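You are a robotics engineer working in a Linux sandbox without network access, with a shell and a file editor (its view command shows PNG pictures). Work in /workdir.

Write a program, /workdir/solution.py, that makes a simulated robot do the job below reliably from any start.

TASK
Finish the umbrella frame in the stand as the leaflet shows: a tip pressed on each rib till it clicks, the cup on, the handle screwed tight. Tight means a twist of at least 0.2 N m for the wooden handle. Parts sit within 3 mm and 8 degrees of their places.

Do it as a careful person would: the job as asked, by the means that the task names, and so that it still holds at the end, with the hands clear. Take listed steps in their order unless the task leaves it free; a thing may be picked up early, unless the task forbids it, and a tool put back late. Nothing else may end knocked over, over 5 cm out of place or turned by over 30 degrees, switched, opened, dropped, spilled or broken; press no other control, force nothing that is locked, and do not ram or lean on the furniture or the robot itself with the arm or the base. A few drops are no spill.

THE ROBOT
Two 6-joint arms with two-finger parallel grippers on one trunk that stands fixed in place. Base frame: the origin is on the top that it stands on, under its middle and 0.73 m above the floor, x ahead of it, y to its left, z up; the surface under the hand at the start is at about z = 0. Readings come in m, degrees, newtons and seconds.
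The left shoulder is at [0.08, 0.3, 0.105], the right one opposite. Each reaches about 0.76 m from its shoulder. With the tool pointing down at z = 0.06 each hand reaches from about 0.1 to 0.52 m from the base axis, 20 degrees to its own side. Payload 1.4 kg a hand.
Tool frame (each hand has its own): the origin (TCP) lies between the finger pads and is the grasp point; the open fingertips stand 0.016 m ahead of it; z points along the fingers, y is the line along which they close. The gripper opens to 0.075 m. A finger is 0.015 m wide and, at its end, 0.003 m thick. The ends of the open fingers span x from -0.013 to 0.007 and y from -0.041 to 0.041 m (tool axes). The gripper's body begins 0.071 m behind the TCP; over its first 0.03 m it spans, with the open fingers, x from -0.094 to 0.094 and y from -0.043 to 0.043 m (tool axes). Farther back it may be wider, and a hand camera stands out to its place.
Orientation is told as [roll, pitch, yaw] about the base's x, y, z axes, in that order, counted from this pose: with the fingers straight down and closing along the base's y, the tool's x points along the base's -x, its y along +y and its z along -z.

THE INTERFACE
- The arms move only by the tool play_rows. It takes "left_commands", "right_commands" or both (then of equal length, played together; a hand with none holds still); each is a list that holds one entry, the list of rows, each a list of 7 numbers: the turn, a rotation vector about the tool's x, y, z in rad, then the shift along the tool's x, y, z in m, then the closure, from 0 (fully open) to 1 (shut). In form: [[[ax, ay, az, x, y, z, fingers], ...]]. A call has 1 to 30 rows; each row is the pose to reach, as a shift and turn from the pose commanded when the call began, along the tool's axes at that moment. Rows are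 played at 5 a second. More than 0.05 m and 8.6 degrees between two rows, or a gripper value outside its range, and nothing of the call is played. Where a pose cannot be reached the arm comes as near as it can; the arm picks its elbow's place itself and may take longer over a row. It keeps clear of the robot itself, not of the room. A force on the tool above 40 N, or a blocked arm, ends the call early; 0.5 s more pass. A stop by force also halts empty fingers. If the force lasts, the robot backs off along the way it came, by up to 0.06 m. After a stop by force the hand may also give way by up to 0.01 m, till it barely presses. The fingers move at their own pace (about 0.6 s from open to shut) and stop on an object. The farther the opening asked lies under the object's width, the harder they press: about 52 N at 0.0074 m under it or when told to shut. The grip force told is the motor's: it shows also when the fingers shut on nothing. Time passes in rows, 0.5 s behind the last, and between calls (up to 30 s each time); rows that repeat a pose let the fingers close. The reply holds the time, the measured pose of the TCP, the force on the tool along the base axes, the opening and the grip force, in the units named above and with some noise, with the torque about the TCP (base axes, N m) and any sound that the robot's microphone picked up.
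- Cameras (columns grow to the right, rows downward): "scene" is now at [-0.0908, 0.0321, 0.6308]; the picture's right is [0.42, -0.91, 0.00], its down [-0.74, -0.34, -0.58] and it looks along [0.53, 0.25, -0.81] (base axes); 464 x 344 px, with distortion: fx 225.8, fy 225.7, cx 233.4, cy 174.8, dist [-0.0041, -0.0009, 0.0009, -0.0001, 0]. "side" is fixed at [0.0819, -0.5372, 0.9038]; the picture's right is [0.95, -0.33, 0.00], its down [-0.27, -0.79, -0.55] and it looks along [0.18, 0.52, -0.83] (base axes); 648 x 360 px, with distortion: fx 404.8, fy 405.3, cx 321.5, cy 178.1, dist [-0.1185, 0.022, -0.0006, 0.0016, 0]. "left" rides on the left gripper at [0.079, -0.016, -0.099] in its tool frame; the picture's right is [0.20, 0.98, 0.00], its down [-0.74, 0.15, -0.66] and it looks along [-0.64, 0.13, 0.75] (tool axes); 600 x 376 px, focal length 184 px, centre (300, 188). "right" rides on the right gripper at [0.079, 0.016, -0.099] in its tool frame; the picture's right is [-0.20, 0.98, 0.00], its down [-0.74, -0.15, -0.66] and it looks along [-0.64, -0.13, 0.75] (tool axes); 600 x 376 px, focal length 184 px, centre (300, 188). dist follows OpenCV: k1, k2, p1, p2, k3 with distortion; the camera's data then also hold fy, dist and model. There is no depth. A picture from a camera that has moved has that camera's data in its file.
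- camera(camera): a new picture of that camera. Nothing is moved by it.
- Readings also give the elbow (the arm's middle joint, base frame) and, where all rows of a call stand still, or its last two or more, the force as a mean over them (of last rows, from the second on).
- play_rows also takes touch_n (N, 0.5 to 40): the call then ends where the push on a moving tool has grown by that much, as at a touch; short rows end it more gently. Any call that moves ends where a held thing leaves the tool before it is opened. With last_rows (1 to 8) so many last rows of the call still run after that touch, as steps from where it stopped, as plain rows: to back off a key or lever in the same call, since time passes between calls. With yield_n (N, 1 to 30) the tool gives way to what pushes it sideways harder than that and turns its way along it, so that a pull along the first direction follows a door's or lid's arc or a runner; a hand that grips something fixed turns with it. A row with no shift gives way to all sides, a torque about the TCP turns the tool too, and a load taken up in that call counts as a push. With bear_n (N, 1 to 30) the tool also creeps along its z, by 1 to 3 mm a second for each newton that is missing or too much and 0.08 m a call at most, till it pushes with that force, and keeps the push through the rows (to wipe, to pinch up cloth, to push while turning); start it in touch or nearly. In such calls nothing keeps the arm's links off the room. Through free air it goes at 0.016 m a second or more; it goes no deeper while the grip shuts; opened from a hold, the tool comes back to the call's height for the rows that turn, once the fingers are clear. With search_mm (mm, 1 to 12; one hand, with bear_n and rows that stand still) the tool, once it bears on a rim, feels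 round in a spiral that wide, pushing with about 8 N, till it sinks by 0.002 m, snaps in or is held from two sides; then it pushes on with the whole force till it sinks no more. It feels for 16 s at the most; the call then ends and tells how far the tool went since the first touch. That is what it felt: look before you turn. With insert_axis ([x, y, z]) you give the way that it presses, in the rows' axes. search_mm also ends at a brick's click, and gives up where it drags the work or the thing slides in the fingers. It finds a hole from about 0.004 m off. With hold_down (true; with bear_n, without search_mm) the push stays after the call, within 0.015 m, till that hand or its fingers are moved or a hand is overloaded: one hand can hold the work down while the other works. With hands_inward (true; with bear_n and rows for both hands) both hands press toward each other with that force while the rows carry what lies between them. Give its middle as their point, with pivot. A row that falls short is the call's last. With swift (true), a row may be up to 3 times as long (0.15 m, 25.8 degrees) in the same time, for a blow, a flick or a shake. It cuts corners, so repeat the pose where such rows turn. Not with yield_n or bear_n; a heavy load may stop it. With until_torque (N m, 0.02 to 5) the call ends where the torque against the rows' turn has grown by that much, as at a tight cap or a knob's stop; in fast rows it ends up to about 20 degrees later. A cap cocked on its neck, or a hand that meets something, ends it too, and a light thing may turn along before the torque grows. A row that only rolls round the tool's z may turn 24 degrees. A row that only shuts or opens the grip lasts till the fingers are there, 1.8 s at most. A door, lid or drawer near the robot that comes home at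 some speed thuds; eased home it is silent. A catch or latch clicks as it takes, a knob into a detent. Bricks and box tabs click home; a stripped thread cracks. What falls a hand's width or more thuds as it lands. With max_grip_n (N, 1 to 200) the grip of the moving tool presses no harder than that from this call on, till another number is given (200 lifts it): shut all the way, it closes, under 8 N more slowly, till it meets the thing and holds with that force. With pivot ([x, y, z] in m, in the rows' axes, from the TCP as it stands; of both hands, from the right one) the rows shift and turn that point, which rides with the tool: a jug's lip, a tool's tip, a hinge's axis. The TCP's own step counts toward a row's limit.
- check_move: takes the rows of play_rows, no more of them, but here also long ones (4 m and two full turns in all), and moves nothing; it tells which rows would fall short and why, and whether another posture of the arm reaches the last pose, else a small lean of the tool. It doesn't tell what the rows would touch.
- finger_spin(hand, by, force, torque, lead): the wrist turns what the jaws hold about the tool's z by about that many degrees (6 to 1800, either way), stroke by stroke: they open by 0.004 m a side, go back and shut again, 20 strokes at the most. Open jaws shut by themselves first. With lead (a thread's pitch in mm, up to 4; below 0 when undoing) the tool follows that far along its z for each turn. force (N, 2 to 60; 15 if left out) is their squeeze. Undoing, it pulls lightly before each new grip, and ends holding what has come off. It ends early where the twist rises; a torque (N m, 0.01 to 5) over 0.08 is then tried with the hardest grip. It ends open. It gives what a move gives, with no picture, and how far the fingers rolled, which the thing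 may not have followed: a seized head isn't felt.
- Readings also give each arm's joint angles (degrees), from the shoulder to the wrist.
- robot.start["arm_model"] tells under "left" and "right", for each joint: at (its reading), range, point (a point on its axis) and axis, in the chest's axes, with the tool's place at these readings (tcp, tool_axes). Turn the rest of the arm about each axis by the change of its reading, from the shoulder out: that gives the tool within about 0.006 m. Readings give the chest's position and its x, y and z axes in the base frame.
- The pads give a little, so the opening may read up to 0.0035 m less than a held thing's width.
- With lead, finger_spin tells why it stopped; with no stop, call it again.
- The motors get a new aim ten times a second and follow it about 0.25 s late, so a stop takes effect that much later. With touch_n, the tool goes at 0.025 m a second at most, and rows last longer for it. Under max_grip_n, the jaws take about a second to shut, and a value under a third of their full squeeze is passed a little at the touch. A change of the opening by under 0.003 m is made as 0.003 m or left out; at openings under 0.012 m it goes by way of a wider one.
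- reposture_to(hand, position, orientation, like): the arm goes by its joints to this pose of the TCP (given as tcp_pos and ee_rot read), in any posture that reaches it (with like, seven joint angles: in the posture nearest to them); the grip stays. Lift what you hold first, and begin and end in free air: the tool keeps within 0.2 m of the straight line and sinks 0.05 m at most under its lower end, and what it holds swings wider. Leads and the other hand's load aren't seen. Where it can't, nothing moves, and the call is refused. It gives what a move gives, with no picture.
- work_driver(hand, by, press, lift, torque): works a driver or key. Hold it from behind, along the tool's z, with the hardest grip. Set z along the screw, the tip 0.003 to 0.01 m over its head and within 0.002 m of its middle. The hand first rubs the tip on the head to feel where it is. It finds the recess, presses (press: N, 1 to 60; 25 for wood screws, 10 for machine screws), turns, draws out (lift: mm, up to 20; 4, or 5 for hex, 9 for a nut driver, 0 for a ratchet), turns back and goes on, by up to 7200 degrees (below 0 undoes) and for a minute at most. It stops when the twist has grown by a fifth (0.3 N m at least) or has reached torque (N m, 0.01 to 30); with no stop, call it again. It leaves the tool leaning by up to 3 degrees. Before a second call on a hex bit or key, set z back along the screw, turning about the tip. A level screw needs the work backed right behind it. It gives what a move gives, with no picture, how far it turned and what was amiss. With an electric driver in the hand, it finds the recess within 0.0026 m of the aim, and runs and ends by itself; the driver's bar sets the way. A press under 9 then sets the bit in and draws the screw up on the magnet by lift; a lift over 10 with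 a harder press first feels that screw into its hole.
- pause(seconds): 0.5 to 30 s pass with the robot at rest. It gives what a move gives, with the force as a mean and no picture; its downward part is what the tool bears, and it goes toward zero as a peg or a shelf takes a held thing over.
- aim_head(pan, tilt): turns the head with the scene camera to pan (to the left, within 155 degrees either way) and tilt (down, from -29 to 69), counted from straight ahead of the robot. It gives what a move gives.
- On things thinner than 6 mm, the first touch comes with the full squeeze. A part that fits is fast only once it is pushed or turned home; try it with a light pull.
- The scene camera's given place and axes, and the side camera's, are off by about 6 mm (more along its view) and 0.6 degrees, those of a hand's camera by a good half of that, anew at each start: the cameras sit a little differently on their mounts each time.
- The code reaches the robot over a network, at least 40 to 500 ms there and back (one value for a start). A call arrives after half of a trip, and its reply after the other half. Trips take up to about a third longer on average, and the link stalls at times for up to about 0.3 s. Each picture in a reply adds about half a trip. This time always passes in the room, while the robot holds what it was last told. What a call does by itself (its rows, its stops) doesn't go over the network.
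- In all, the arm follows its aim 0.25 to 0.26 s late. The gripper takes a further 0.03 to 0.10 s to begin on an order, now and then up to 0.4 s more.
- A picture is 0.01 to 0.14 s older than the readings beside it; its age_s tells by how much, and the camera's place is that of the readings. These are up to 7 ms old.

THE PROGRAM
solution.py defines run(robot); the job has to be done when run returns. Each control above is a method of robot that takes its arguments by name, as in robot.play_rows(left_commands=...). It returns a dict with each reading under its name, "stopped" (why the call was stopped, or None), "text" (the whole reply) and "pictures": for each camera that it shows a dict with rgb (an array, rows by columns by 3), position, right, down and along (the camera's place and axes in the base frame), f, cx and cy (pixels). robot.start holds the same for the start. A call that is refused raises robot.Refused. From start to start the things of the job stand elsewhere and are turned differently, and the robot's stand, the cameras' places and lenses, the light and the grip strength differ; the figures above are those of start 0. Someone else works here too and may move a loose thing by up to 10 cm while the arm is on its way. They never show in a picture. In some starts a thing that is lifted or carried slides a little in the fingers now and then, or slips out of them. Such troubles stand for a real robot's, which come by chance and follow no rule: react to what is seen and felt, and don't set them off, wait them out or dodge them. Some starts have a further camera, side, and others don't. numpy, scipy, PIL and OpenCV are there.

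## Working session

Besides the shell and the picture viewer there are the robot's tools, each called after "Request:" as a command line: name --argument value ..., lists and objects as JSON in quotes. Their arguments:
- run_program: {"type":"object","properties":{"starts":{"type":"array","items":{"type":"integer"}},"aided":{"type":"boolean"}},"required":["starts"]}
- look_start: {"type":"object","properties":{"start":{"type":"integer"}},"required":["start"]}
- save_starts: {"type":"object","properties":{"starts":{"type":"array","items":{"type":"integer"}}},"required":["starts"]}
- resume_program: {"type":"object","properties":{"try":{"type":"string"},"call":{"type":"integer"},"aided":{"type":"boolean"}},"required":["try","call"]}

Start 0 reads:
t: 0.0
left_tcp_pos: [0.397, 0.2938, 0.1126]
left_ee_rot: [-0.7, 0.7, 0.3]
left_wrist_force: [0.5, 0.2, -0.2]
left_moment: [-0.03, -0.01, -0.01]
left_grip_width: 0.075
left_grasp_force: 0.0
left_joint angles: [0.6, 25.1, 0.0, 76.8, 78.8, 89.3, 0.9]
left_elbow: [0.1921, 0.2991, 0.3441]
right_tcp_pos: [0.3986, -0.2943, 0.1214]
right_ee_rot: [0.9, 1.0, 1.0]
right_wrist_force: [-0.1, 0.6, 0.3]
right_moment: [0.02, -0.01, -0.02]
right_grip_width: 0.075
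right_grasp_force: 0.0
right_joint angles: [0.6, 25.9, 0.0, 73.7, 81.4, 89.1, -0.5]
right_elbow: [0.1949, -0.299, 0.3431]
chest position: [0.0002, 0.0001, 0.105]
chest axes: [[1.0, 0.0, 0.0], [0.0, 1.0, 0.0], [0.0, 0.0, 1.0]]
head pan, tilt: [24.9, 54.3]
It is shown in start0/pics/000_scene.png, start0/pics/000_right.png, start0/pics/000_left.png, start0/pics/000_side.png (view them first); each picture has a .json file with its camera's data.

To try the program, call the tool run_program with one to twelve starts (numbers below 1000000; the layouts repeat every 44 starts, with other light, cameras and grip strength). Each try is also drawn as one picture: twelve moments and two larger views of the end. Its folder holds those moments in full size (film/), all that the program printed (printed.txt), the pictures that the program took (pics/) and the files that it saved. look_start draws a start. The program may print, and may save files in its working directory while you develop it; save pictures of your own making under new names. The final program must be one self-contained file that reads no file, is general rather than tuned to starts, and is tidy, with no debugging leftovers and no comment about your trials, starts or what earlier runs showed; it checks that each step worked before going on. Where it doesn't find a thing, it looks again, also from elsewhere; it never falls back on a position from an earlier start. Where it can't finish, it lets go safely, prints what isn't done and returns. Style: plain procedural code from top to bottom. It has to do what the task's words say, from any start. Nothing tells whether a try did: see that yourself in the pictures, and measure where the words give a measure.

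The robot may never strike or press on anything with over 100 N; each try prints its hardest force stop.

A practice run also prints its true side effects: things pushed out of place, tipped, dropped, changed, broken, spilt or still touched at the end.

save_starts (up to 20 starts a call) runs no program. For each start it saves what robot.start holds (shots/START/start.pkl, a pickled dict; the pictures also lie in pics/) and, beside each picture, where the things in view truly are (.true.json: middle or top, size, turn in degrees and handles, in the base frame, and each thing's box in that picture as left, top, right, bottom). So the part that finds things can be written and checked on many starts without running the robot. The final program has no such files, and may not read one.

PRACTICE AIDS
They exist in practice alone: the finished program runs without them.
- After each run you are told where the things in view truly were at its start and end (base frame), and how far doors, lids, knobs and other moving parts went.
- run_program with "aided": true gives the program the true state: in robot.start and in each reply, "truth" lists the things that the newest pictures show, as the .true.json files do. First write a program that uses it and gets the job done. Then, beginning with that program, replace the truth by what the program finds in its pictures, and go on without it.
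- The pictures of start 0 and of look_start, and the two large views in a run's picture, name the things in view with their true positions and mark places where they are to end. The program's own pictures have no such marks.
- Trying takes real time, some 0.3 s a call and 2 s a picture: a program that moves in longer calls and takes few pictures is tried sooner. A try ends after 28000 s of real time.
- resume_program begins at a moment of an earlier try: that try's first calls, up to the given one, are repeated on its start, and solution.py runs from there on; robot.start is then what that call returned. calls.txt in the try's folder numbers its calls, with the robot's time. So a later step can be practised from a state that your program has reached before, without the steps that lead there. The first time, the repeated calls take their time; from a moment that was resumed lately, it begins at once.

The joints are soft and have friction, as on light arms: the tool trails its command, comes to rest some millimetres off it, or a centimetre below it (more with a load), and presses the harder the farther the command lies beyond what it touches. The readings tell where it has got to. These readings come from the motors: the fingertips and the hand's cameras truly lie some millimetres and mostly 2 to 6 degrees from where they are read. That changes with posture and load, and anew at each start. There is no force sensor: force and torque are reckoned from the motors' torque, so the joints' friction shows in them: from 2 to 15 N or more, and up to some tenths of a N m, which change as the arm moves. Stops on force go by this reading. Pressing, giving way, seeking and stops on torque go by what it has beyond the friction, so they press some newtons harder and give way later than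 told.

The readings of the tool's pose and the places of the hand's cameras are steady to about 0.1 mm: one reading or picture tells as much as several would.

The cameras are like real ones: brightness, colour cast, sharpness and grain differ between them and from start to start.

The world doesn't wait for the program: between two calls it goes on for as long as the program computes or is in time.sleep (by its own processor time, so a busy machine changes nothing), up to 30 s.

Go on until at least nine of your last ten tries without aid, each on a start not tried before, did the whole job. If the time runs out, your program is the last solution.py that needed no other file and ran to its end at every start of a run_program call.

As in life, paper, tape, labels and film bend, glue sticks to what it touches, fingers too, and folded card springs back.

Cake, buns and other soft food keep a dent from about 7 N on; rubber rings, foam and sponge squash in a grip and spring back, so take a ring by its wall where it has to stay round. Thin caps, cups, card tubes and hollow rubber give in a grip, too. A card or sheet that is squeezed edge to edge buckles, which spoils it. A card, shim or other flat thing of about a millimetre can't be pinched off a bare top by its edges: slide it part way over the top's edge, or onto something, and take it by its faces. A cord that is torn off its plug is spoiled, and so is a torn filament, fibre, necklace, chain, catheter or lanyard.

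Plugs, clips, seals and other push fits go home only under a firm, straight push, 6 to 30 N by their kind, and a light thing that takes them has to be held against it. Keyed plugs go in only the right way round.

```bash
cd /workdir; ls -laR . | head -50; for f in start0/pics/*.json; do echo $f; cat $f; echo; done; nproc; free -g; python3 -V
```

```text
.:
total 16
drwxr-xr-x  4 agent agent 4096 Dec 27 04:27 .
drwxr-xr-x 22 root  root  4096 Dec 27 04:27 ..
drwxr-xr-x  2 agent agent 4096 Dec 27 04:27 pics
drwxr-xr-x  3 agent agent 4096 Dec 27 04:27 start0

./pics:
total 8
drwxr-xr-x 2 agent agent 4096 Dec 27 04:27 .
drwxr-xr-x 4 agent agent 4096 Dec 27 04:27 ..

./start0:
total 12
drwxr-xr-x 3 agent agent 4096 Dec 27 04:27 .
drwxr-xr-x 4 agent agent 4096 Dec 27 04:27 ..
drwxr-xr-x 2 agent agent 4096 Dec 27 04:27 pics

./start0/pics:
total 1184
drwxr-xr-x 2 agent agent   4096 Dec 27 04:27 .
drwxr-xr-x 3 agent agent   4096 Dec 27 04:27 ..
-rw-r--r-- 1 agent agent    196 Jan  1  1970 000_left.json
-rw-r--r-- 1 agent agent 289023 Jan  1  1970 000_left.png
-rw-r--r-- 1 agent agent    197 Jan  1  1970 000_right.json
-rw-r--r-- 1 agent agent 284825 Jan  1  1970 000_right.png
-rw-r--r-- 1 agent agent    278 Jan  1  1970 000_scene.json
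-rw-r--r-- 1 agent agent 264610 Jan  1  1970 000_scene.png
-rw-r--r-- 1 agent agent    276 Jan  1  1970 000_side.json
-rw-r--r-- 1 agent agent 340574 Jan  1  1970 000_side.png
start0/pics/000_left.json
{"position": [0.3195, 0.278, 0.2134], "right": [-0.207, 0.9784, -0.0094], "down": [0.7464, 0.1641, 0.6449], "along": [0.6325, 0.1265, -0.7641], "f": 183.7, "cx": 300.0, "cy": 188.0, "age_s": 0.05}
start0/pics/000_right.json
{"position": [0.3217, -0.2801, 0.2219], "right": [0.1865, 0.9823, 0.0107], "down": [0.7533, -0.15, 0.6404], "along": [0.6308, -0.1114, -0.768], "f": 183.7, "cx": 300.0, "cy": 188.0, "age_s": 0.052}
start0/pics/000_scene.json
{"position": [-0.0908, 0.0321, 0.6308], "right": [0.421, -0.9071, 0.0], "down": [-0.7364, -0.3418, -0.5838], "along": [0.5296, 0.2458, -0.8119], "f": 225.8, "cx": 233.4, "cy": 174.8, "fy": 225.7, "dist": [-0.0041, -0.0009, 0.0009, -0.0001, 0], "model": "radial", "age_s": 0.042}
start0/pics/000_side.json
{"position": [0.0819, -0.5372, 0.9038], "right": [0.9451, -0.3268, 0.0], "down": [-0.272, -0.7864, -0.5546], "along": [0.1813, 0.5241, -0.8321], "f": 404.8, "cx": 321.5, "cy": 178.1, "fy": 405.3, "dist": [-0.1185, 0.022, -0.0006, 0.0016, 0], "model": "radial", "age_s": 0.076}
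2
               total        used        free      shared  buff/cache   available
Mem:               3           0           3           0           0           3
Swap:              0           0           0
Python 3.13.15
```

View /workdir/start0/pics/000_scene.png

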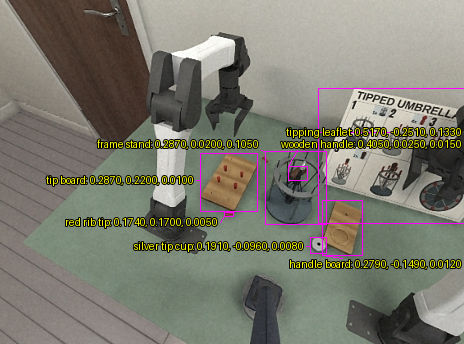

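View /workdir/start0/pics/000_right.png

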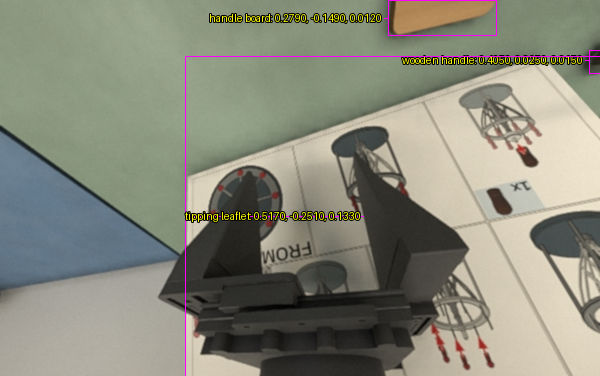

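View /workdir/start0/pics/000_left.png

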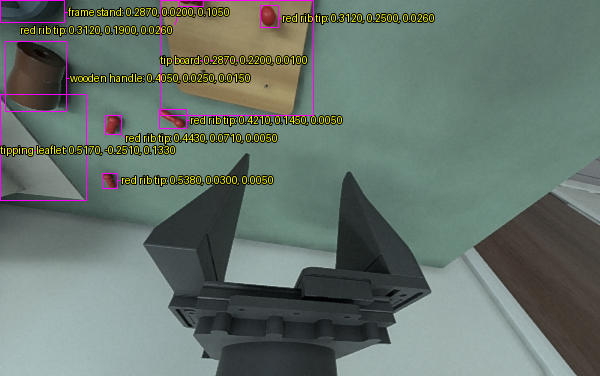

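View /workdir/start0/pics/000_side.png

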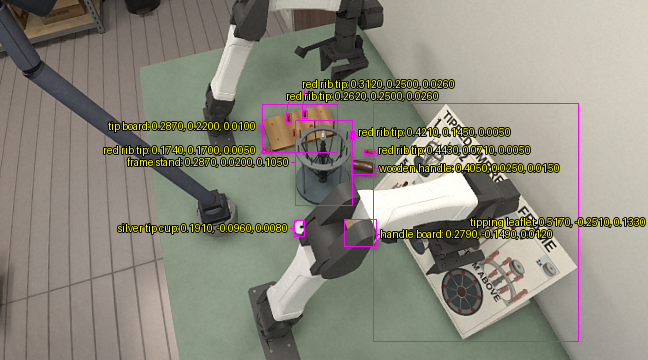

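Request:
save_starts --starts '[0,1,2,3,4,5,6,7,8,9,10,11,12,13,14,15,16,17,18,19]'

```text
shots/0: start.pkl, pics/000_scene.true.json, pics/000_right.true.json, pics/000_left.true.json, pics/000_side.true.json
shots/1: start.pkl, pics/000_scene.true.json, pics/000_right.true.json, pics/000_left.true.json, pics/000_side.true.json
shots/2: start.pkl, pics/000_scene.true.json, pics/000_right.true.json, pics/000_left.true.json, pics/000_side.true.json
shots/3: start.pkl, pics/000_scene.true.json, pics/000_right.true.json, pics/000_left.true.json, pics/000_side.true.json
shots/4: start.pkl, pics/000_scene.true.json, pics/000_right.true.json, pics/000_left.true.json, pics/000_side.true.json
shots/5: start.pkl, pics/000_scene.true.json, pics/000_right.true.json, pics/000_left.true.json, pics/000_side.true.json
shots/6: start.pkl, pics/000_scene.true.json, pics/000_right.true.json, pics/000_left.true.json, pics/000_side.true.json
shots/7: start.pkl, pics/000_scene.true.json, pics/000_right.true.json, pics/000_left.true.json, pics/000_side.true.json
shots/8: start.pkl, pics/000_scene.true.json, pics/000_right.true.json, pics/000_left.true.json, pics/000_side.true.json
shots/9: start.pkl, pics/000_scene.true.json, pics/000_right.true.json, pics/000_left.true.json, pics/000_side.true.json
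shots/10: start.pkl, pics/000_scene.true.json, pics/000_right.true.json, pics/000_left.true.json, pics/000_side.true.json
shots/11: start.pkl, pics/000_scene.true.json, pics/000_right.true.json, pics/000_left.true.json, pics/000_side.true.json
shots/12: start.pkl, pics/000_scene.true.json, pics/000_right.true.json, pics/000_left.true.json, pics/000_side.true.json
shots/13: start.pkl, pics/000_scene.true.json, pics/000_right.true.json, pics/000_left.true.json, pics/000_side.true.json
shots/14: start.pkl, pics/000_scene.true.json, pics/000_right.true.json, pics/000_left.true.json, pics/000_side.true.json
shots/15: start.pkl, pics/000_scene.true.json, pics/000_right.true.json, pics/000_left.true.json, pics/000_side.true.json
shots/16: start.pkl, pics/000_scene.true.json, pics/000_right.true.json, pics/000_left.true.json, pics/000_side.true.json
shots/17: start.pkl, pics/000_scene.true.json, pics/000_right.true.json, pics/000_left.true.json, pics/000_side.true.json
shots/18: start.pkl, pics/000_scene.true.json, pics/000_right.true.json, pics/000_left.true.json, pics/000_side.true.json
shots/19: start.pkl, pics/000_scene.true.json, pics/000_right.true.json, pics/000_left.true.json, pics/000_side.true.json
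```

```bash
cd /workdir; ls -la shots/0 shots/0/pics; cat shots/0/pics/000_scene.true.json; echo; cat shots/0/pics/000_side.true.json; python3 -c "
import pickle
s=pickle.load(open('shots/0/start.pkl','rb'))
for k,v in s.items():
    if k=='pictures':
        for c,p in v.items(): print(c,{a:(b.shape if hasattr(b,'shape') else b) for a,b in p.items()})
    else: print(k,':',v)
"; pip list 2>/dev/null
```

```text
shots/0:
total 2492
drwxr-xr-x  3 agent agent    4096 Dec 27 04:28 .
drwxr-xr-x 22 agent agent    4096 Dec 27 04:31 ..
drwxr-xr-x  2 agent agent    4096 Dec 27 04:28 pics
-rw-r--r--  1 agent agent 2537566 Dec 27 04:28 start.pkl

shots/0/pics:
total 1200
drwxr-xr-x 2 agent agent   4096 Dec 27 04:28 .
drwxr-xr-x 3 agent agent   4096 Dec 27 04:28 ..
-rw-r--r-- 1 agent agent    196 Jan  1  1970 000_left.json
-rw-r--r-- 1 agent agent 287101 Jan  1  1970 000_left.png
-rw-r--r-- 1 agent agent   2130 Jan  1  1970 000_left.true.json
-rw-r--r-- 1 agent agent    197 Jan  1  1970 000_right.json
-rw-r--r-- 1 agent agent 287420 Jan  1  1970 000_right.png
-rw-r--r-- 1 agent agent   1973 Jan  1  1970 000_right.true.json
-rw-r--r-- 1 agent agent    278 Jan  1  1970 000_scene.json
-rw-r--r-- 1 agent agent 265173 Jan  1  1970 000_scene.png
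-rw-r--r-- 1 agent agent   2094 Jan  1  1970 000_scene.true.json
-rw-r--r-- 1 agent agent    276 Jan  1  1970 000_side.json
-rw-r--r-- 1 agent agent 337519 Jan  1  1970 000_side.png
-rw-r--r-- 1 agent agent   2211 Jan  1  1970 000_side.true.json
{"time_s": 0.0, "things": [{"name": "silver tip cup", "centre": [0.191, -0.096, 0.008], "size": [0.038, 0.038, 0.016], "yaw": 77.0, "tilt": 0, "foot_top_z": [0.0, 0.016], "box": [310, 237, 326, 253]}, {"name": "red rib tip", "centre": [0.421, 0.145, 0.005], "size": [0.012, 0.012, 0.027], "yaw": -114.0, "tilt": 85, "foot_top_z": [-0.002, 0.012]}, {"name": "red rib tip", "centre": [0.174, 0.17, 0.005], "size": [0.012, 0.012, 0.027], "yaw": -145.0, "tilt": 85, "foot_top_z": [-0.004, 0.014], "box": [224, 212, 233, 216]}, {"name": "red rib tip", "centre": [0.262, 0.25, 0.026], "size": [0.012, 0.012, 0.027], "yaw": -90.0, "tilt": 0, "foot_top_z": [0.012, 0.039]}, {"name": "red rib tip", "centre": [0.312, 0.25, 0.026], "size": [0.012, 0.012, 0.027], "yaw": -90.0, "tilt": 0, "foot_top_z": [0.012, 0.039]}, {"name": "red rib tip", "centre": [0.312, 0.19, 0.026], "size": [0.012, 0.012, 0.027], "yaw": -90.0, "tilt": 0, "foot_top_z": [0.012, 0.039]}, {"name": "red rib tip", "centre": [0.538, 0.03, 0.005], "size": [0.012, 0.012, 0.027], "yaw": -8.0, "tilt": 85, "foot_top_z": [-0.002, 0.012]}, {"name": "red rib tip", "centre": [0.443, 0.071, 0.005], "size": [0.012, 0.012, 0.027], "yaw": -36.0, "tilt": 85, "foot_top_z": [-0.002, 0.012]}, {"name": "wooden handle", "centre": [0.405, 0.025, 0.015], "size": [0.032, 0.032, 0.062], "yaw": 144.0, "tilt": 87, "foot_top_z": [-0.003, 0.033], "box": [288, 166, 307, 180]}, {"name": "tipping leaflet", "centre": [0.517, -0.251, 0.133], "size": [0.42, 0.193, 0.265], "yaw": -85.0, "tilt": 0, "foot_top_z": [0.0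, 0.265], "box": [318, 88, 469, 223]}, {"name": "tip board", "centre": [0.287, 0.22, 0.01], "size": [0.12, 0.2, 0.02], "yaw": -90.0, "tilt": 0, "foot_top_z": [0.0, 0.02], "box": [200, 153, 257, 211]}, {"name": "handle board", "centre": [0.279, -0.149, 0.012], "size": [0.08, 0.15, 0.024], "yaw": -94.0, "tilt": 0, "foot_top_z": [0.0, 0.024], "box": [322, 200, 362, 255]}, {"name": "frame stand", "centre": [0.287, 0.02, 0.105], "size": [0.144, 0.144, 0.21], "yaw": -90.0, "tilt": 0, "foot_top_z": [0.0, 0.21], "box": [265, 151, 326, 224]}]}
{"time_s": 0.0, "things": [{"name": "silver tip cup", "centre": [0.191, -0.096, 0.008], "size": [0.038, 0.038, 0.016], "yaw": 77.0, "tilt": 0, "foot_top_z": [0.0, 0.016], "box": [294, 220, 304, 236]}, {"name": "red rib tip", "centre": [0.421, 0.145, 0.005], "size": [0.012, 0.012, 0.027], "yaw": -114.0, "tilt": 85, "foot_top_z": [-0.002, 0.012], "box": [350, 131, 354, 139]}, {"name": "red rib tip", "centre": [0.174, 0.17, 0.005], "size": [0.012, 0.012, 0.027], "yaw": -145.0, "tilt": 85, "foot_top_z": [-0.004, 0.014], "box": [262, 147, 271, 153]}, {"name": "red rib tip", "centre": [0.262, 0.25, 0.026], "size": [0.012, 0.012, 0.027], "yaw": -90.0, "tilt": 0, "foot_top_z": [0.012, 0.039], "box": [286, 113, 291, 122]}, {"name": "red rib tip", "centre": [0.312, 0.25, 0.026], "size": [0.012, 0.012, 0.027], "yaw": -90.0, "tilt": 0, "foot_top_z": [0.012, 0.039], "box": [302, 110, 307, 118]}, {"name": "red rib tip", "centre": [0.312, 0.19, 0.026], "size": [0.012, 0.012, 0.027], "yaw": -90.0, "tilt": 0, "foot_top_z": [0.012, 0.039]}, {"name": "red rib tip", "centre": [0.538, 0.03, 0.005], "size": [0.012, 0.012, 0.027], "yaw": -8.0, "tilt": 85, "foot_top_z": [-0.002, 0.012]}, {"name": "red rib tip", "centre": [0.443, 0.071, 0.005], "size": [0.012, 0.012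, 0.027], "yaw": -36.0, "tilt": 85, "foot_top_z": [-0.002, 0.012], "box": [364, 149, 374, 154]}, {"name": "wooden handle", "centre": [0.405, 0.025, 0.015], "size": [0.032, 0.032, 0.062], "yaw": 144.0, "tilt": 87, "foot_top_z": [-0.003, 0.033], "box": [351, 159, 375, 174]}, {"name": "tipping leaflet", "centre": [0.517, -0.251, 0.133], "size": [0.42, 0.193, 0.265], "yaw": -85.0, "tilt": 0, "foot_top_z": [0.0, 0.265], "box": [373, 103, 578, 341]}, {"name": "tip board", "centre": [0.287, 0.22, 0.01], "size": [0.12, 0.2, 0.02], "yaw": -90.0, "tilt": 0, "foot_top_z": [0.0, 0.02], "box": [262, 104, 337, 152]}, {"name": "handle board", "centre": [0.279, -0.149, 0.012], "size": [0.08, 0.15, 0.024], "yaw": -94.0, "tilt": 0, "foot_top_z": [0.0, 0.024], "box": [344, 219, 376, 246]}, {"name": "frame stand", "centre": [0.287, 0.02, 0.105], "size": [0.144, 0.144, 0.21], "yaw": -90.0, "tilt": 0, "foot_top_z": [0.0, 0.21], "box": [295, 120, 352, 205]}]}stopped : None
text : t: 0.0
left_tcp_pos: [0.397, 0.2938, 0.1126]
left_ee_rot: [-0.7, 0.7, 0.3]
left_wrist_force: [0.5, 0.2, -0.2]
left_moment: [-0.03, -0.01, -0.01]
left_grip_width: 0.075
left_grasp_force: 0.0
left_joint angles: [0.6, 25.1, 0.0, 76.8, 78.8, 89.3, 0.9]
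left_elbow: [0.1921, 0.2991, 0.3441]
right_tcp_pos: [0.3986, -0.2943, 0.1214]
right_ee_rot: [0.9, 1.0, 1.0]
right_wrist_force: [-0.1, 0.6, 0.3]
right_moment: [0.02, -0.01, -0.02]
right_grip_width: 0.075
right_grasp_force: 0.0
right_joint angles: [0.6, 25.9, 0.0, 73.7, 81.4, 89.1, -0.5]
right_elbow: [0.1949, -0.299, 0.3431]
chest position: [0.0002, 0.0001, 0.105]
chest axes: [[1.0, 0.0, 0.0], [0.0, 1.0, 0.0], [0.0, 0.0, 1.0]]
head pan, tilt: [24.9, 54.3]
t : 0.0
left_tcp_pos : [0.397, 0.2938, 0.1126]
left_ee_rot : [-0.7, 0.7, 0.3]
left_wrist_force : [0.5, 0.2, -0.2]
left_moment : [-0.03, -0.01, -0.01]
left_grip_width : 0.075
left_grasp_force : 0.0
left_joint angles : [0.6, 25.1, 0.0, 76.8, 78.8, 89.3, 0.9]
left_elbow : [0.1921, 0.2991, 0.3441]
right_tcp_pos : [0.3986, -0.2943, 0.1214]
right_ee_rot : [0.9, 1.0, 1.0]
right_wrist_force : [-0.1, 0.6, 0.3]
right_moment : [0.02, -0.01, -0.02]
right_grip_width : 0.075
right_grasp_force : 0.0
right_joint angles : [0.6, 25.9, 0.0, 73.7, 81.4, 89.1, -0.5]
right_elbow : [0.1949, -0.299, 0.3431]
chest position : [0.0002, 0.0001, 0.105]
chest axes : [[1.0, 0.0, 0.0], [0.0, 1.0, 0.0], [0.0, 0.0, 1.0]]
head pan, tilt : [24.9, 54.3]
scene {'position': (3,), 'right': (3,), 'down': (3,), 'along': (3,), 'f': 225.8, 'cx': 233.4, 'cy': 174.8, 'fy': 225.7, 'dist': (5,), 'model': 'radial', 'age_s': 0.042, 'rgb': (344, 464, 3)}
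right {'position': (3,), 'right': (3,), 'down': (3,), 'along': (3,), 'f': 183.7, 'cx': 300.0, 'cy': 188.0, 'age_s': 0.052, 'rgb': (376, 600, 3)}
left {'position': (3,), 'right': (3,), 'down': (3,), 'along': (3,), 'f': 183.7, 'cx': 300.0, 'cy': 188.0, 'age_s': 0.05, 'rgb': (376, 600, 3)}
side {'position': (3,), 'right': (3,), 'down': (3,), 'along': (3,), 'f': 404.8, 'cx': 321.5, 'cy': 178.1, 'fy': 405.3, 'dist': (5,), 'model': 'radial', 'age_s': 0.076, 'rgb': (360, 648, 3)}
arm_model : {'left': {'at': [0.61, 25.07, 0.0, 76.81, 78.8, 89.32, 0.89], 'range': [[-148.0, 173.0], [-88.0, 118.0], [0.0, 0.0], [2.0, 175.0], [-88.0, 88.0], [2.0, 178.0], [-118.0, 118.0]], 'point': [[0.06, 0.3, -0.0409], [0.08, 0.2998, 0.0], [0.08, 0.2998, 0.0], [0.1919, 0.2986, 0.2392], [0.4439, 0.2959, 0.2474], [0.4826, 0.2955, 0.173], [0.4427, 0.2955, 0.1382]], 'axis': [[0.0, 0.0, -1.0], [0.0107, 0.9999, 0.0], [0.0, 0.0, 0.0], [0.0107, 0.9999, 0.0], [0.0107, 0.9999, 0.0], [0.9999, -0.0107, -0.0118], [0.0119, 0.0117, 0.9999]], 'slides': [False, False, False, False, False, False, False], 'tcp': [0.3971, 0.2938, 0.0077], 'tool_axes': [[-0.9999, -0.0048, 0.0119], [-0.0049, 0.9999, -0.0116], [-0.0119, -0.0117, -0.9999]]}, 'right': {'at': [0.55, 25.9, 0.0, 73.71, 81.4, 89.12, -0.47], 'range': [[-148.0, 173.0], [-88.0, 118.0], [0.0, 0.0], [2.0, 175.0], [-88.0, 88.0], [2.0, 178.0], [-118.0, 118.0]], 'point': [[0.06, -0.3, -0.0409], [0.08, -0.2998, 0.0], [0.08, -0.2998, 0.0], [0.1953, -0.2987, 0.2375], [0.4469, -0.2962, 0.2557], [0.4851, -0.2959, 0.181], [0.4449, -0.2957, 0.1465]], 'axis': [[0.0, 0.0, 1.0], [-0.0097, 1.0, 0.0], [0.0, 0.0, 0.0], [-0.0097, 1.0, 0.0], [-0.0097, 1.0, 0.0], [-0.9998, -0.0097, 0.0178], [-0.018, 0.0152, -0.9997]], 'slides': [False, False, False, False, False, False, False], 'tcp':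 [0.3986, -0.2945, 0.0163], 'tool_axes': [[-0.9997, -0.0178, 0.0177], [-0.0176, 0.9997, 0.0155], [-0.018, 0.0152, -0.9997]]}}
```

```bash
cd /workdir; mkdir -p dev; cat > dev/sheet.py <<'E'
import cv2,sys,numpy as np
def sheet(files,out,cols=2,scale=1.0,labels=None):
    ims=[cv2.imread(f) if isinstance(f,str) else f for f in files]
    ims=[cv2.resize(i,None,fx=scale,fy=scale,interpolation=cv2.INTER_CUBIC if scale>1 else cv2.INTER_AREA) for i in ims]
    h=max(i.shape[0] for i in ims);w=max(i.shape[1] for i in ims)
    rows=(len(ims)+cols-1)//cols
    o=np.zeros((rows*h,cols*w,3),np.uint8)
    for k,i in enumerate(ims):
        i=i.copy()
        lab=labels[k] if labels else (files[k][-28:] if isinstance(files[k],str) else '')
        cv2.putText(i,str(lab),(3,14),0,0.45,(0,255,255),1)
        o[k//cols*h:k//cols*h+i.shape[0],k%cols*w:k%cols*w+i.shape[1]]=i
    cv2.imwrite(out,o)
if __name__=='__main__':
    sheet(sys.argv[4:],sys.argv[1],int(sys.argv[2]),float(sys.argv[3]))
E
python3 dev/sheet.py dev/a.png 3 1.2 shots/{0,1,2,3,4,5,6,7,8}/pics/000_scene.png
python3 - <<'E'
import json,glob
for s in range(20):
    d={}
    T=json.load(open(f'/workdir/shots/{s}/pics/000_scene.true.json'))['things']
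    print(s)
    print('   ',' | '.join(f"{t['name']} {t['centre']} {t['size']} y{t['yaw']} t{t['tilt']}" for t in T if 'rib tip' not in t['name']))
    print('    tips',' '.join(f"{t['name'][:3]}{t['centre']}t{t['tilt']}" for t in T if 'rib tip' in t['name']), set(str(t['size']) for t in T if 'rib tip' in t['name']))
E
```

```text
0
    silver tip cup [0.191, -0.096, 0.008] [0.038, 0.038, 0.016] y77.0 t0 | wooden handle [0.405, 0.025, 0.015] [0.032, 0.032, 0.062] y144.0 t87 | tipping leaflet [0.517, -0.251, 0.133] [0.42, 0.193, 0.265] y-85.0 t0 | tip board [0.287, 0.22, 0.01] [0.12, 0.2, 0.02] y-90.0 t0 | handle board [0.279, -0.149, 0.012] [0.08, 0.15, 0.024] y-94.0 t0 | frame stand [0.287, 0.02, 0.105] [0.144, 0.144, 0.21] y-90.0 t0
    tips red[0.421, 0.145, 0.005]t85 red[0.174, 0.17, 0.005]t85 red[0.262, 0.25, 0.026]t0 red[0.312, 0.25, 0.026]t0 red[0.312, 0.19, 0.026]t0 red[0.538, 0.03, 0.005]t85 red[0.443, 0.071, 0.005]t85 {'[0.012, 0.012, 0.027]'}
1
    silver tip cup [0.114, -0.053, 0.008] [0.038, 0.038, 0.016] y147.0 t0 | wooden handle [0.18, -0.128, 0.015] [0.032, 0.032, 0.062] y14.0 t87 | tipping leaflet [0.503, -0.289, 0.133] [0.42, 0.193, 0.265] y-92.0 t0 | handle board [0.297, -0.234, 0.012] [0.08, 0.15, 0.024] y-90.0 t0 | tip board [0.287, 0.17, 0.01] [0.12, 0.2, 0.02] y-90.0 t0 | frame stand [0.287, -0.03, 0.105] [0.144, 0.144, 0.21] y-90.0 t0
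    tips red[0.343, 0.183, 0.017]t85 red[0.111, 0.075, 0.005]t85 red[0.262, 0.2, 0.026]t0 red[0.262, 0.14, 0.026]t0 red[0.312, 0.2, 0.026]t0 red[0.312, 0.14, 0.026]t0 red[0.108, 0.273, 0.005]t85 red[0.177, 0.148, 0.005]t85 {'[0.012, 0.012, 0.027]'}
2
    silver tip cup [0.25, 0.073, 0.008] [0.038, 0.038, 0.016] y-88.0 t0 | wooden handle [0.466, -0.227, 0.024] [0.032, 0.032, 0.062] y-49.0 t111 | handle board [0.383, -0.218, 0.012] [0.08, 0.15, 0.024] y-101.0 t0 | tip board [0.387, 0.17, 0.01] [0.12, 0.2, 0.02] y-90.0 t0 | tipping leaflet [0.618, -0.314, 0.133] [0.42, 0.193, 0.265] y-89.0 t0 | frame stand [0.387, -0.03, 0.105] [0.144, 0.144, 0.21] y-90.0 t0
    tips red[0.473, 0.235, 0.012]t146 red[0.522, 0.004, 0.005]t85 red[0.362, 0.2, 0.026]t0 red[0.362, 0.14, 0.026]t0 red[0.412, 0.2, 0.026]t0 red[0.412, 0.14, 0.026]t0 red[0.411, 0.114, 0.017]t85 red[0.214, 0.128, 0.005]t85 {'[0.012, 0.012, 0.027]'}
3
    silver tip cup [0.272, -0.12, 0.008] [0.038, 0.038, 0.016] y-99.0 t0 | wooden handle [0.456, -0.288, 0.015] [0.032, 0.032, 0.062] y-50.0 t87 | handle board [0.372, -0.333, 0.012] [0.08, 0.15, 0.024] y-100.0 t0 | frame stand [0.387, -0.13, 0.105] [0.144, 0.144, 0.21] y-90.0 t0 | tipping leaflet [0.616, -0.39, 0.133] [0.42, 0.193, 0.265] y-86.0 t0 | tip board [0.387, 0.07, 0.01] [0.12, 0.2, 0.02] y-90.0 t0
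    tips red[0.433, 0.142, 0.005]t86 red[0.233, 0.08, 0.005]t85 red[0.362, 0.1, 0.026]t0 red[0.362, 0.04, 0.026]t0 red[0.412, 0.1, 0.026]t0 red[0.412, 0.04, 0.026]t0 red[0.376, -0.211, 0.005]t85 red[0.556, -0.096, 0.005]t85 {'[0.012, 0.012, 0.027]'}
4
    silver tip cup [0.248, -0.193, 0.008] [0.038, 0.038, 0.016] y-122.0 t0 | wooden handle [0.361, -0.188, 0.027] [0.032, 0.032, 0.062] y164.0 t87 | handle board [0.339, -0.22, 0.012] [0.08, 0.15, 0.024] y-105.0 t0 | tipping leaflet [0.561, -0.31, 0.133] [0.42, 0.193, 0.265] y-84.0 t0 | tip board [0.337, 0.17, 0.01] [0.12, 0.2, 0.02] y-90.0 t0 | frame stand [0.337, -0.03, 0.105] [0.144, 0.144, 0.21] y-90.0 t0
    tips red[0.471, 0.076, 0.005]t85 red[0.342, 0.255, 0.005]t85 red[0.312, 0.2, 0.026]t0 red[0.312, 0.14, 0.026]t0 red[0.362, 0.2, 0.026]t0 red[0.362, 0.14, 0.026]t0 red[0.305, 0.172, 0.017]t85 red[0.136, 0.139, 0.005]t85 {'[0.012, 0.012, 0.027]'}
5
    silver tip cup [0.191, -0.079, 0.008] [0.038, 0.038, 0.016] y-13.0 t0 | wooden handle [0.281, -0.031, 0.015] [0.032, 0.032, 0.062] y153.0 t87 | tip board [0.337, 0.27, 0.01] [0.12, 0.2, 0.02] y-90.0 t0 | tipping leaflet [0.559, -0.177, 0.133] [0.42, 0.193, 0.265] y-85.0 t0 | handle board [0.351, -0.133, 0.012] [0.08, 0.15, 0.024] y-91.0 t0 | frame stand [0.337, 0.07, 0.105] [0.144, 0.144, 0.21] y-90.0 t0
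    tips red[0.37, 0.351, 0.005]t85 red[0.246, 0.066, 0.005]t85 red[0.312, 0.3, 0.026]t0 red[0.312, 0.24, 0.026]t0 red[0.362, 0.3, 0.026]t0 red[0.362, 0.24, 0.026]t0 red[0.499, 0.213, 0.005]t85 {'[0.012, 0.012, 0.027]'}
6
    silver tip cup [0.423, -0.174, 0.008] [0.038, 0.038, 0.016] y56.0 t0 | wooden handle [0.281, -0.244, 0.015] [0.032, 0.032, 0.062] y98.0 t87 | handle board [0.394, -0.234, 0.012] [0.08, 0.15, 0.024] y-93.0 t0 | tip board [0.387, 0.17, 0.01] [0.12, 0.2, 0.02] y-90.0 t0 | tipping leaflet [0.606, -0.306, 0.133] [0.42, 0.193, 0.265] y-90.0 t0 | frame stand [0.387, -0.03, 0.105] [0.144, 0.144, 0.21] y-90.0 t0
    tips red[0.538, 0.293, 0.005]t85 red[0.149, 0.181, 0.005]t85 red[0.362, 0.2, 0.026]t0 red[0.362, 0.14, 0.026]t0 red[0.412, 0.2, 0.026]t0 red[0.412, 0.14, 0.026]t0 red[0.306, 0.319, 0.005]t85 red[0.295, 0.03, 0.005]t85 {'[0.012, 0.012, 0.027]'}
7
    silver tip cup [0.279, -0.084, 0.008] [0.038, 0.038, 0.016] y161.0 t0 | wooden handle [0.245, 0.203, 0.015] [0.032, 0.032, 0.062] y98.0 t87 | tip board [0.387, 0.32, 0.01] [0.12, 0.2, 0.02] y-90.0 t0 | frame stand [0.387, 0.12, 0.105] [0.144, 0.144, 0.21] y-90.0 t0 | tipping leaflet [0.602, -0.153, 0.133] [0.42, 0.193, 0.265] y-91.0 t0 | handle board [0.388, -0.061, 0.012] [0.08, 0.15, 0.024] y-90.0 t0
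    tips red[0.272, 0.169, 0.005]t85 red[0.539, 0.111, 0.005]t85 red[0.362, 0.35, 0.026]t0 red[0.362, 0.29, 0.026]t0 red[0.412, 0.35, 0.026]t0 red[0.412, 0.29, 0.026]t0 red[0.427, 0.22, 0.005]t85 red[0.219, 0.112, 0.005]t85 {'[0.012, 0.012, 0.027]'}
8
    silver tip cup [0.512, 0.139, 0.008] [0.038, 0.038, 0.016] y-177.0 t0 | wooden handle [0.237, -0.088, 0.015] [0.032, 0.032, 0.062] y-123.0 t87 | tip board [0.387, 0.32, 0.01] [0.12, 0.2, 0.02] y-90.0 t0 | frame stand [0.387, 0.12, 0.105] [0.144, 0.144, 0.21] y-90.0 t0 | handle board [0.398, -0.076, 0.012] [0.08, 0.15, 0.024] y-88.0 t0 | tipping leaflet [0.616, -0.155, 0.133] [0.42, 0.193, 0.265] y-86.0 t0
    tips red[0.594, 0.127, 0.005]t85 red[0.231, 0.058, 0.005]t85 red[0.362, 0.35, 0.026]t0 red[0.362, 0.29, 0.026]t0 red[0.412, 0.35, 0.026]t0 red[0.412, 0.29, 0.026]t0 red[0.471, 0.171, 0.005]t85 red[0.544, 0.149, 0.005]t85 {'[0.012, 0.012, 0.027]'}
9
    silver tip cup [0.29, -0.254, 0.016] [0.038, 0.038, 0.016] y-101.0 t29 | wooden handle [0.202, -0.196, 0.015] [0.032, 0.032, 0.062] y139.0 t87 | tipping leaflet [0.563, -0.275, 0.133] [0.42, 0.193, 0.265] y-94.0 t0 | handle board [0.326, -0.2, 0.012] [0.08, 0.15, 0.024] y-83.0 t0 | tip board [0.337, 0.17, 0.01] [0.12, 0.2, 0.02] y-90.0 t0 | frame stand [0.337, -0.03, 0.105] [0.144, 0.144, 0.21] y-90.0 t0
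    tips red[0.22, 0.107, 0.005]t85 red[0.439, 0.077, 0.005]t85 red[0.362, 0.2, 0.026]t0 red[0.362, 0.14, 0.026]t0 red[0.397, 0.151, 0.017]t85 red[0.399, 0.244, 0.005]t85 {'[0.012, 0.012, 0.027]'}
10
    silver tip cup [0.31, -0.203, 0.008] [0.038, 0.038, 0.016] y-36.0 t0 | wooden handle [0.258, 0.184, 0.015] [0.032, 0.032, 0.062] y83.0 t87 | tip board [0.387, 0.27, 0.01] [0.12, 0.2, 0.02] y-90.0 t0 | tipping leaflet [0.617, -0.208, 0.133] [0.42, 0.193, 0.265] y-90.0 t0 | handle board [0.391, -0.094, 0.012] [0.08, 0.15, 0.024] y-84.0 t0 | frame stand [0.387, 0.07, 0.105] [0.144, 0.144, 0.21] y-90.0 t0
    tips red[0.561, 0.223, 0.005]t85 red[0.353, 0.193, 0.005]t85 red[0.362, 0.3, 0.026]t0 red[0.362, 0.24, 0.026]t0 red[0.412, 0.3, 0.026]t0 red[0.412, 0.24, 0.026]t0 red[0.175, 0.215, 0.005]t85 red[0.555, 0.038, 0.005]t85 {'[0.012, 0.012, 0.027]'}
11
    silver tip cup [0.253, -0.214, 0.008] [0.038, 0.038, 0.016] y-49.0 t0 | wooden handle [0.279, -0.041, 0.015] [0.032, 0.032, 0.062] y98.0 t87 | handle board [0.376, -0.21, 0.012] [0.08, 0.15, 0.024] y-85.0 t0 | tip board [0.387, 0.17, 0.01] [0.12, 0.2, 0.02] y-90.0 t0 | tipping leaflet [0.602, -0.277, 0.133] [0.42, 0.193, 0.265] y-86.0 t0 | frame stand [0.387, -0.03, 0.105] [0.144, 0.144, 0.21] y-90.0 t0
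    tips red[0.359, 0.263, 0.005]t85 red[0.246, -0.11, 0.005]t85 red[0.362, 0.2, 0.026]t0 red[0.362, 0.14, 0.026]t0 red[0.412, 0.2, 0.026]t0 red[0.412, 0.14, 0.026]t0 red[0.529, -0.008, 0.005]t85 red[0.517, 0.045, 0.005]t85 {'[0.012, 0.012, 0.027]'}
12
    silver tip cup [0.189, 0.087, 0.008] [0.038, 0.038, 0.016] y60.0 t0 | wooden handle [0.44, -0.059, 0.015] [0.032, 0.032, 0.062] y-99.0 t87 | tip board [0.337, 0.22, 0.01] [0.12, 0.2, 0.02] y-90.0 t0 | tipping leaflet [0.572, -0.24, 0.133] [0.42, 0.193, 0.265] y-90.0 t0 | handle board [0.308, -0.164, 0.012] [0.08, 0.15, 0.024] y-106.0 t0 | frame stand [0.337, 0.02, 0.105] [0.144, 0.144, 0.21] y-90.0 t0
    tips red[0.229, -0.024, 0.005]t85 red[0.326, -0.069, 0.005]t85 red[0.312, 0.25, 0.026]t0 red[0.312, 0.19, 0.026]t0 red[0.362, 0.25, 0.026]t0 red[0.362, 0.19, 0.026]t0 red[0.418, 0.112, 0.005]t85 red[0.434, 0.217, 0.017]t82 {'[0.012, 0.012, 0.027]'}
13
    silver tip cup [0.227, -0.035, 0.008] [0.038, 0.038, 0.016] y73.0 t0 | wooden handle [0.278, -0.133, 0.015] [0.032, 0.032, 0.062] y117.0 t87 | handle board [0.389, -0.321, 0.012] [0.08, 0.15, 0.024] y-73.0 t0 | frame stand [0.387, -0.13, 0.105] [0.144, 0.144, 0.21] y-90.0 t0 | tipping leaflet [0.614, -0.414, 0.133] [0.42, 0.193, 0.265] y-85.0 t0 | tip board [0.387, 0.07, 0.01] [0.12, 0.2, 0.02] y-90.0 t0
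    tips red[0.26, -0.257, 0.005]t85 red[0.245, 0.05, 0.005]t85 red[0.362, 0.1, 0.026]t0 red[0.362, 0.04, 0.026]t0 red[0.412, 0.1, 0.026]t0 red[0.412, 0.04, 0.026]t0 red[0.515, -0.063, 0.005]t85 red[0.148, 0.105, 0.005]t85 {'[0.012, 0.012, 0.027]'}
14
    silver tip cup [0.382, -0.175, 0.014] [0.038, 0.038, 0.016] y129.0 t20 | wooden handle [0.514, 0.013, 0.015] [0.032, 0.032, 0.062] y-68.0 t87 | handle board [0.391, -0.233, 0.012] [0.08, 0.15, 0.024] y-85.0 t0 | tip board [0.387, 0.17, 0.01] [0.12, 0.2, 0.02] y-90.0 t0 | tipping leaflet [0.604, -0.288, 0.133] [0.42, 0.193, 0.265] y-96.0 t0 | frame stand [0.387, -0.03, 0.105] [0.144, 0.144, 0.21] y-90.0 t0
    tips red[0.168, 0.031, 0.005]t85 red[0.362, 0.2, 0.026]t0 red[0.362, 0.14, 0.026]t0 red[0.412, 0.2, 0.026]t0 red[0.412, 0.14, 0.026]t0 red[0.308, 0.285, 0.005]t85 red[0.557, 0.164, 0.005]t85 {'[0.012, 0.012, 0.027]'}
15
    silver tip cup [0.237, -0.095, 0.008] [0.038, 0.038, 0.016] y2.0 t0 | wooden handle [0.427, -0.35, 0.015] [0.032, 0.032, 0.062] y-67.0 t87 | handle board [0.376, -0.277, 0.012] [0.08, 0.15, 0.024] y-105.0 t0 | tip board [0.387, 0.12, 0.01] [0.12, 0.2, 0.02] y-90.0 t0 | tipping leaflet [0.618, -0.312, 0.133] [0.42, 0.193, 0.265] y-86.0 t0 | frame stand [0.387, -0.08, 0.105] [0.144, 0.144, 0.21] y-90.0 t0
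    tips red[0.508, -0.028, 0.005]t85 red[0.236, 0.157, 0.005]t85 red[0.362, 0.15, 0.026]t0 red[0.362, 0.09, 0.026]t0 red[0.412, 0.15, 0.026]t0 red[0.412, 0.09, 0.026]t0 red[0.626, -0.001, 0.005]t85 red[0.279, -0.176, 0.005]t85 {'[0.012, 0.012, 0.027]'}
16
    silver tip cup [0.326, -0.286, 0.008] [0.038, 0.038, 0.016] y76.0 t0 | wooden handle [0.441, 0.055, 0.015] [0.032, 0.032, 0.062] y-26.0 t87 | tipping leaflet [0.521, -0.299, 0.133] [0.42, 0.193, 0.265] y-87.0 t0 | handle board [0.301, -0.207, 0.012] [0.08, 0.15, 0.024] y-96.0 t0 | tip board [0.287, 0.17, 0.01] [0.12, 0.2, 0.02] y-90.0 t0 | frame stand [0.287, -0.03, 0.105] [0.144, 0.144, 0.21] y-90.0 t0
    tips red[0.1, 0.151, 0.005]t85 red[0.179, 0.094, 0.005]t85 red[0.262, 0.14, 0.026]t0 red[0.447, 0.017, 0.005]t85 red[0.144, -0.037, 0.005]t85 {'[0.012, 0.012, 0.027]'}
17
    silver tip cup [0.131, 0.107, 0.008] [0.038, 0.038, 0.016] y29.0 t0 | wooden handle [0.158, -0.042, 0.015] [0.032, 0.032, 0.062] y111.0 t87 | tip board [0.287, 0.32, 0.01] [0.12, 0.2, 0.02] y-90.0 t0 | tipping leaflet [0.518, -0.168, 0.133] [0.42, 0.193, 0.265] y-92.0 t0 | frame stand [0.287, 0.12, 0.105] [0.144, 0.144, 0.21] y-90.0 t0 | handle board [0.312, -0.04, 0.012] [0.08, 0.15, 0.024] y-89.0 t0
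    tips red[0.46, 0.467, 0.005]t85 red[0.473, 0.218, 0.005]t85 red[0.262, 0.35, 0.026]t0 red[0.262, 0.29, 0.026]t0 red[0.312, 0.35, 0.026]t0 red[0.312, 0.29, 0.026]t0 red[0.389, 0.214, 0.005]t85 red[0.519, 0.277, 0.005]t85 {'[0.012, 0.012, 0.027]'}
18
    silver tip cup [0.173, -0.096, 0.008] [0.038, 0.038, 0.016] y-23.0 t0 | wooden handle [0.12, -0.183, 0.015] [0.032, 0.032, 0.062] y-29.0 t87 | tipping leaflet [0.452, -0.263, 0.133] [0.42, 0.193, 0.265] y-88.0 t0 | handle board [0.241, -0.175, 0.012] [0.08, 0.15, 0.024] y-92.0 t0 | tip board [0.237, 0.22, 0.01] [0.12, 0.2, 0.02] y-90.0 t0 | frame stand [0.237, 0.02, 0.105] [0.144, 0.144, 0.21] y-90.0 t0
    tips red[0.375, 0.107, 0.005]t85 red[0.446, 0.052, 0.005]t85 {'[0.012, 0.012, 0.027]'}
19
    silver tip cup [0.478, 0.03, 0.008] [0.038, 0.038, 0.016] y-21.0 t0 | wooden handle [0.156, -0.02, 0.015] [0.032, 0.032, 0.062] y154.0 t87 | tipping leaflet [0.557, -0.301, 0.133] [0.42, 0.193, 0.265] y-83.0 t0 | handle board [0.338, -0.191, 0.012] [0.08, 0.15, 0.024] y-101.0 t0 | tip board [0.337, 0.17, 0.01] [0.12, 0.2, 0.02] y-90.0 t0 | frame stand [0.337, -0.03, 0.105] [0.144, 0.144, 0.21] y-90.0 t0
    tips red[0.208, 0.274, 0.005]t85 red[0.525, 0.266, 0.005]t85 red[0.312, 0.2, 0.026]t0 red[0.362, 0.2, 0.026]t0 red[0.362, 0.14, 0.026]t0 red[0.206, 0.162, 0.005]t85 red[0.169, 0.196, 0.005]t85 {'[0.012, 0.012, 0.027]'}
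```

View /workdir/dev/a.png

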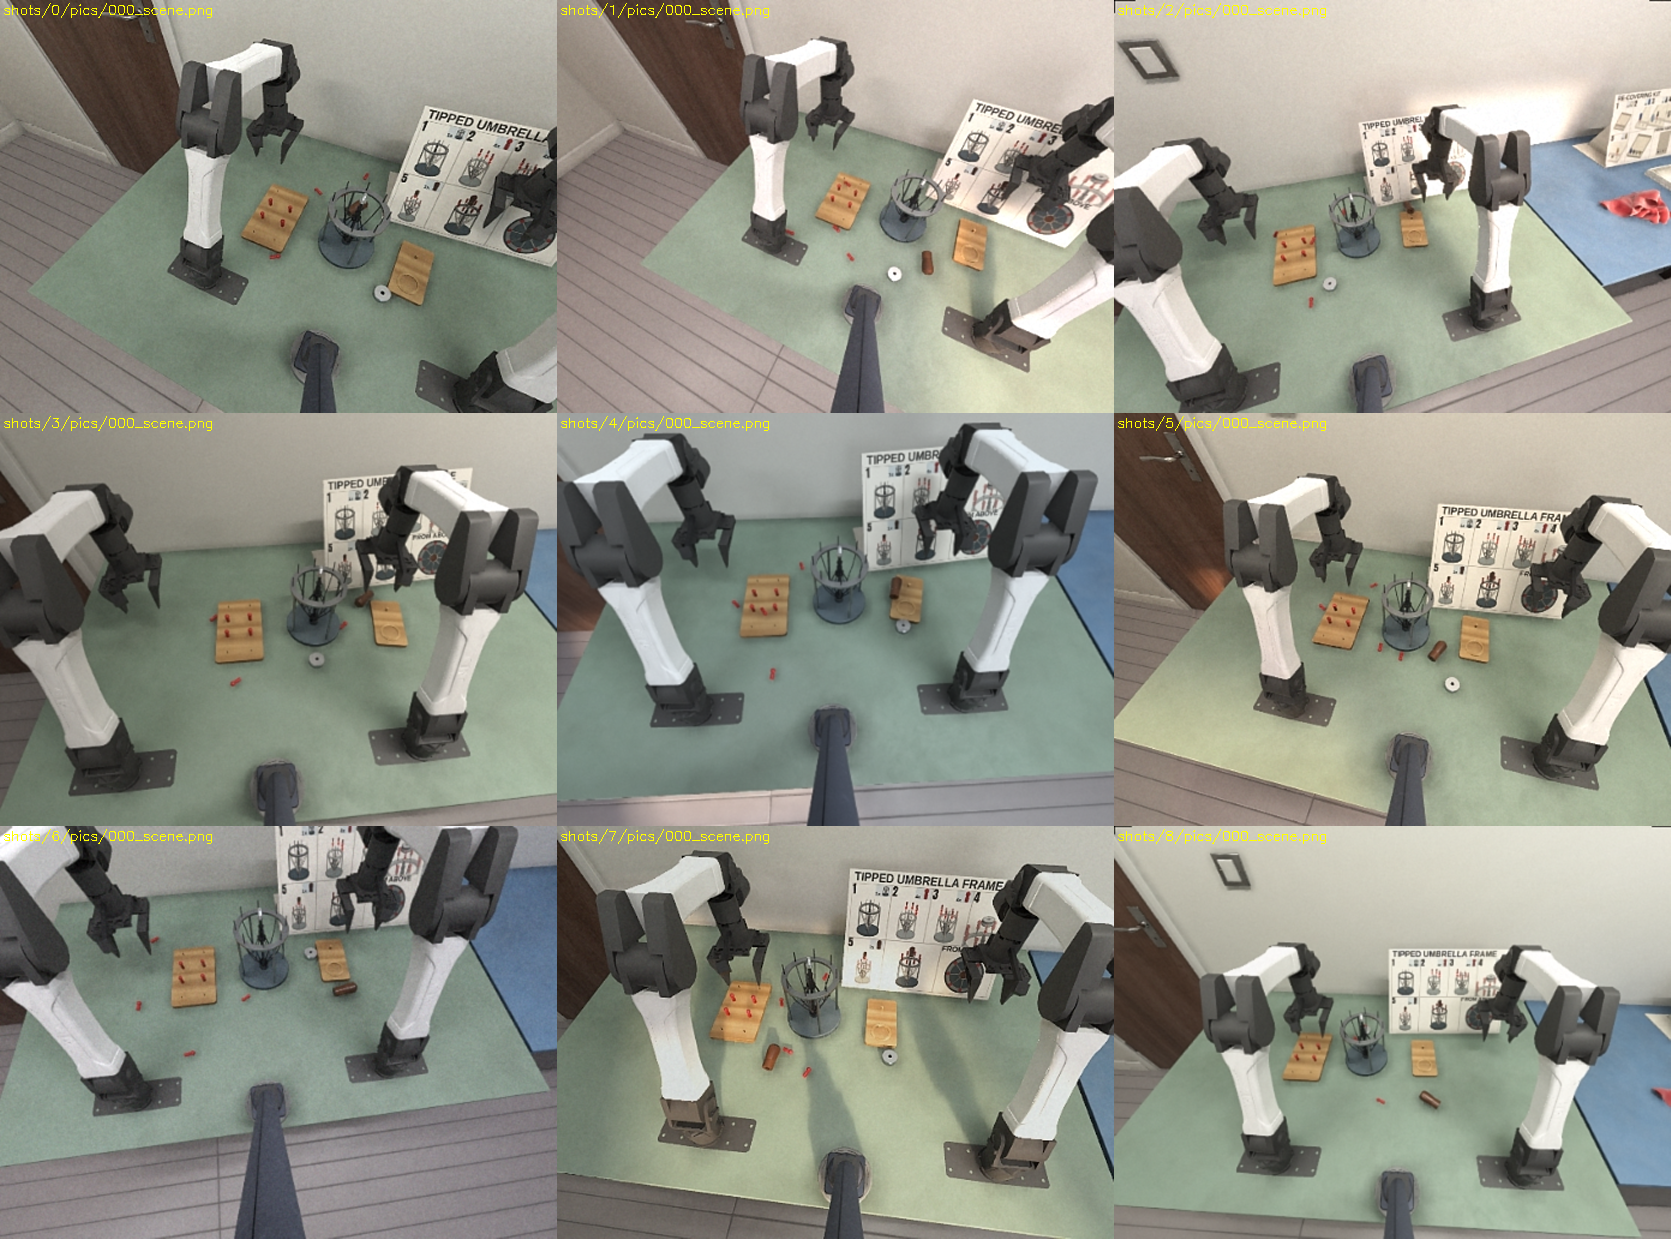

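Request:
save_starts --starts '[20,21,22,23,24,25,26,27,28,29,30,31,32,33]'

```text
shots/20: start.pkl, pics/000_scene.true.json, pics/000_right.true.json, pics/000_left.true.json, pics/000_side.true.json
shots/21: start.pkl, pics/000_scene.true.json, pics/000_right.true.json, pics/000_left.true.json, pics/000_side.true.json
shots/22: start.pkl, pics/000_scene.true.json, pics/000_right.true.json, pics/000_left.true.json, pics/000_side.true.json
shots/23: start.pkl, pics/000_scene.true.json, pics/000_right.true.json, pics/000_left.true.json, pics/000_side.true.json
shots/24: start.pkl, pics/000_scene.true.json, pics/000_right.true.json, pics/000_left.true.json, pics/000_side.true.json
shots/25: start.pkl, pics/000_scene.true.json, pics/000_right.true.json, pics/000_left.true.json, pics/000_side.true.json
shots/26: start.pkl, pics/000_scene.true.json, pics/000_right.true.json, pics/000_left.true.json, pics/000_side.true.json
shots/27: start.pkl, pics/000_scene.true.json, pics/000_right.true.json, pics/000_left.true.json, pics/000_side.true.json
shots/28: start.pkl, pics/000_scene.true.json, pics/000_right.true.json, pics/000_left.true.json, pics/000_side.true.json
shots/29: start.pkl, pics/000_scene.true.json, pics/000_right.true.json, pics/000_left.true.json, pics/000_side.true.json
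shots/30: start.pkl, pics/000_scene.true.json, pics/000_right.true.json, pics/000_left.true.json, pics/000_side.true.json
shots/31: start.pkl, pics/000_scene.true.json, pics/000_right.true.json, pics/000_left.true.json, pics/000_side.true.json
shots/32: start.pkl, pics/000_scene.true.json, pics/000_right.true.json, pics/000_left.true.json, pics/000_side.true.json
shots/33: start.pkl, pics/000_scene.true.json, pics/000_right.true.json, pics/000_left.true.json, pics/000_side.true.json
```

```bash
cd /workdir; python3 dev/sheet.py dev/a.png 3 1.0 shots/{1,2,3,4,5,6,7,8,10,12,17,18}/pics/000_right.png; ls shots/*/pics/*side.png | wc -l
```

```text
34
```

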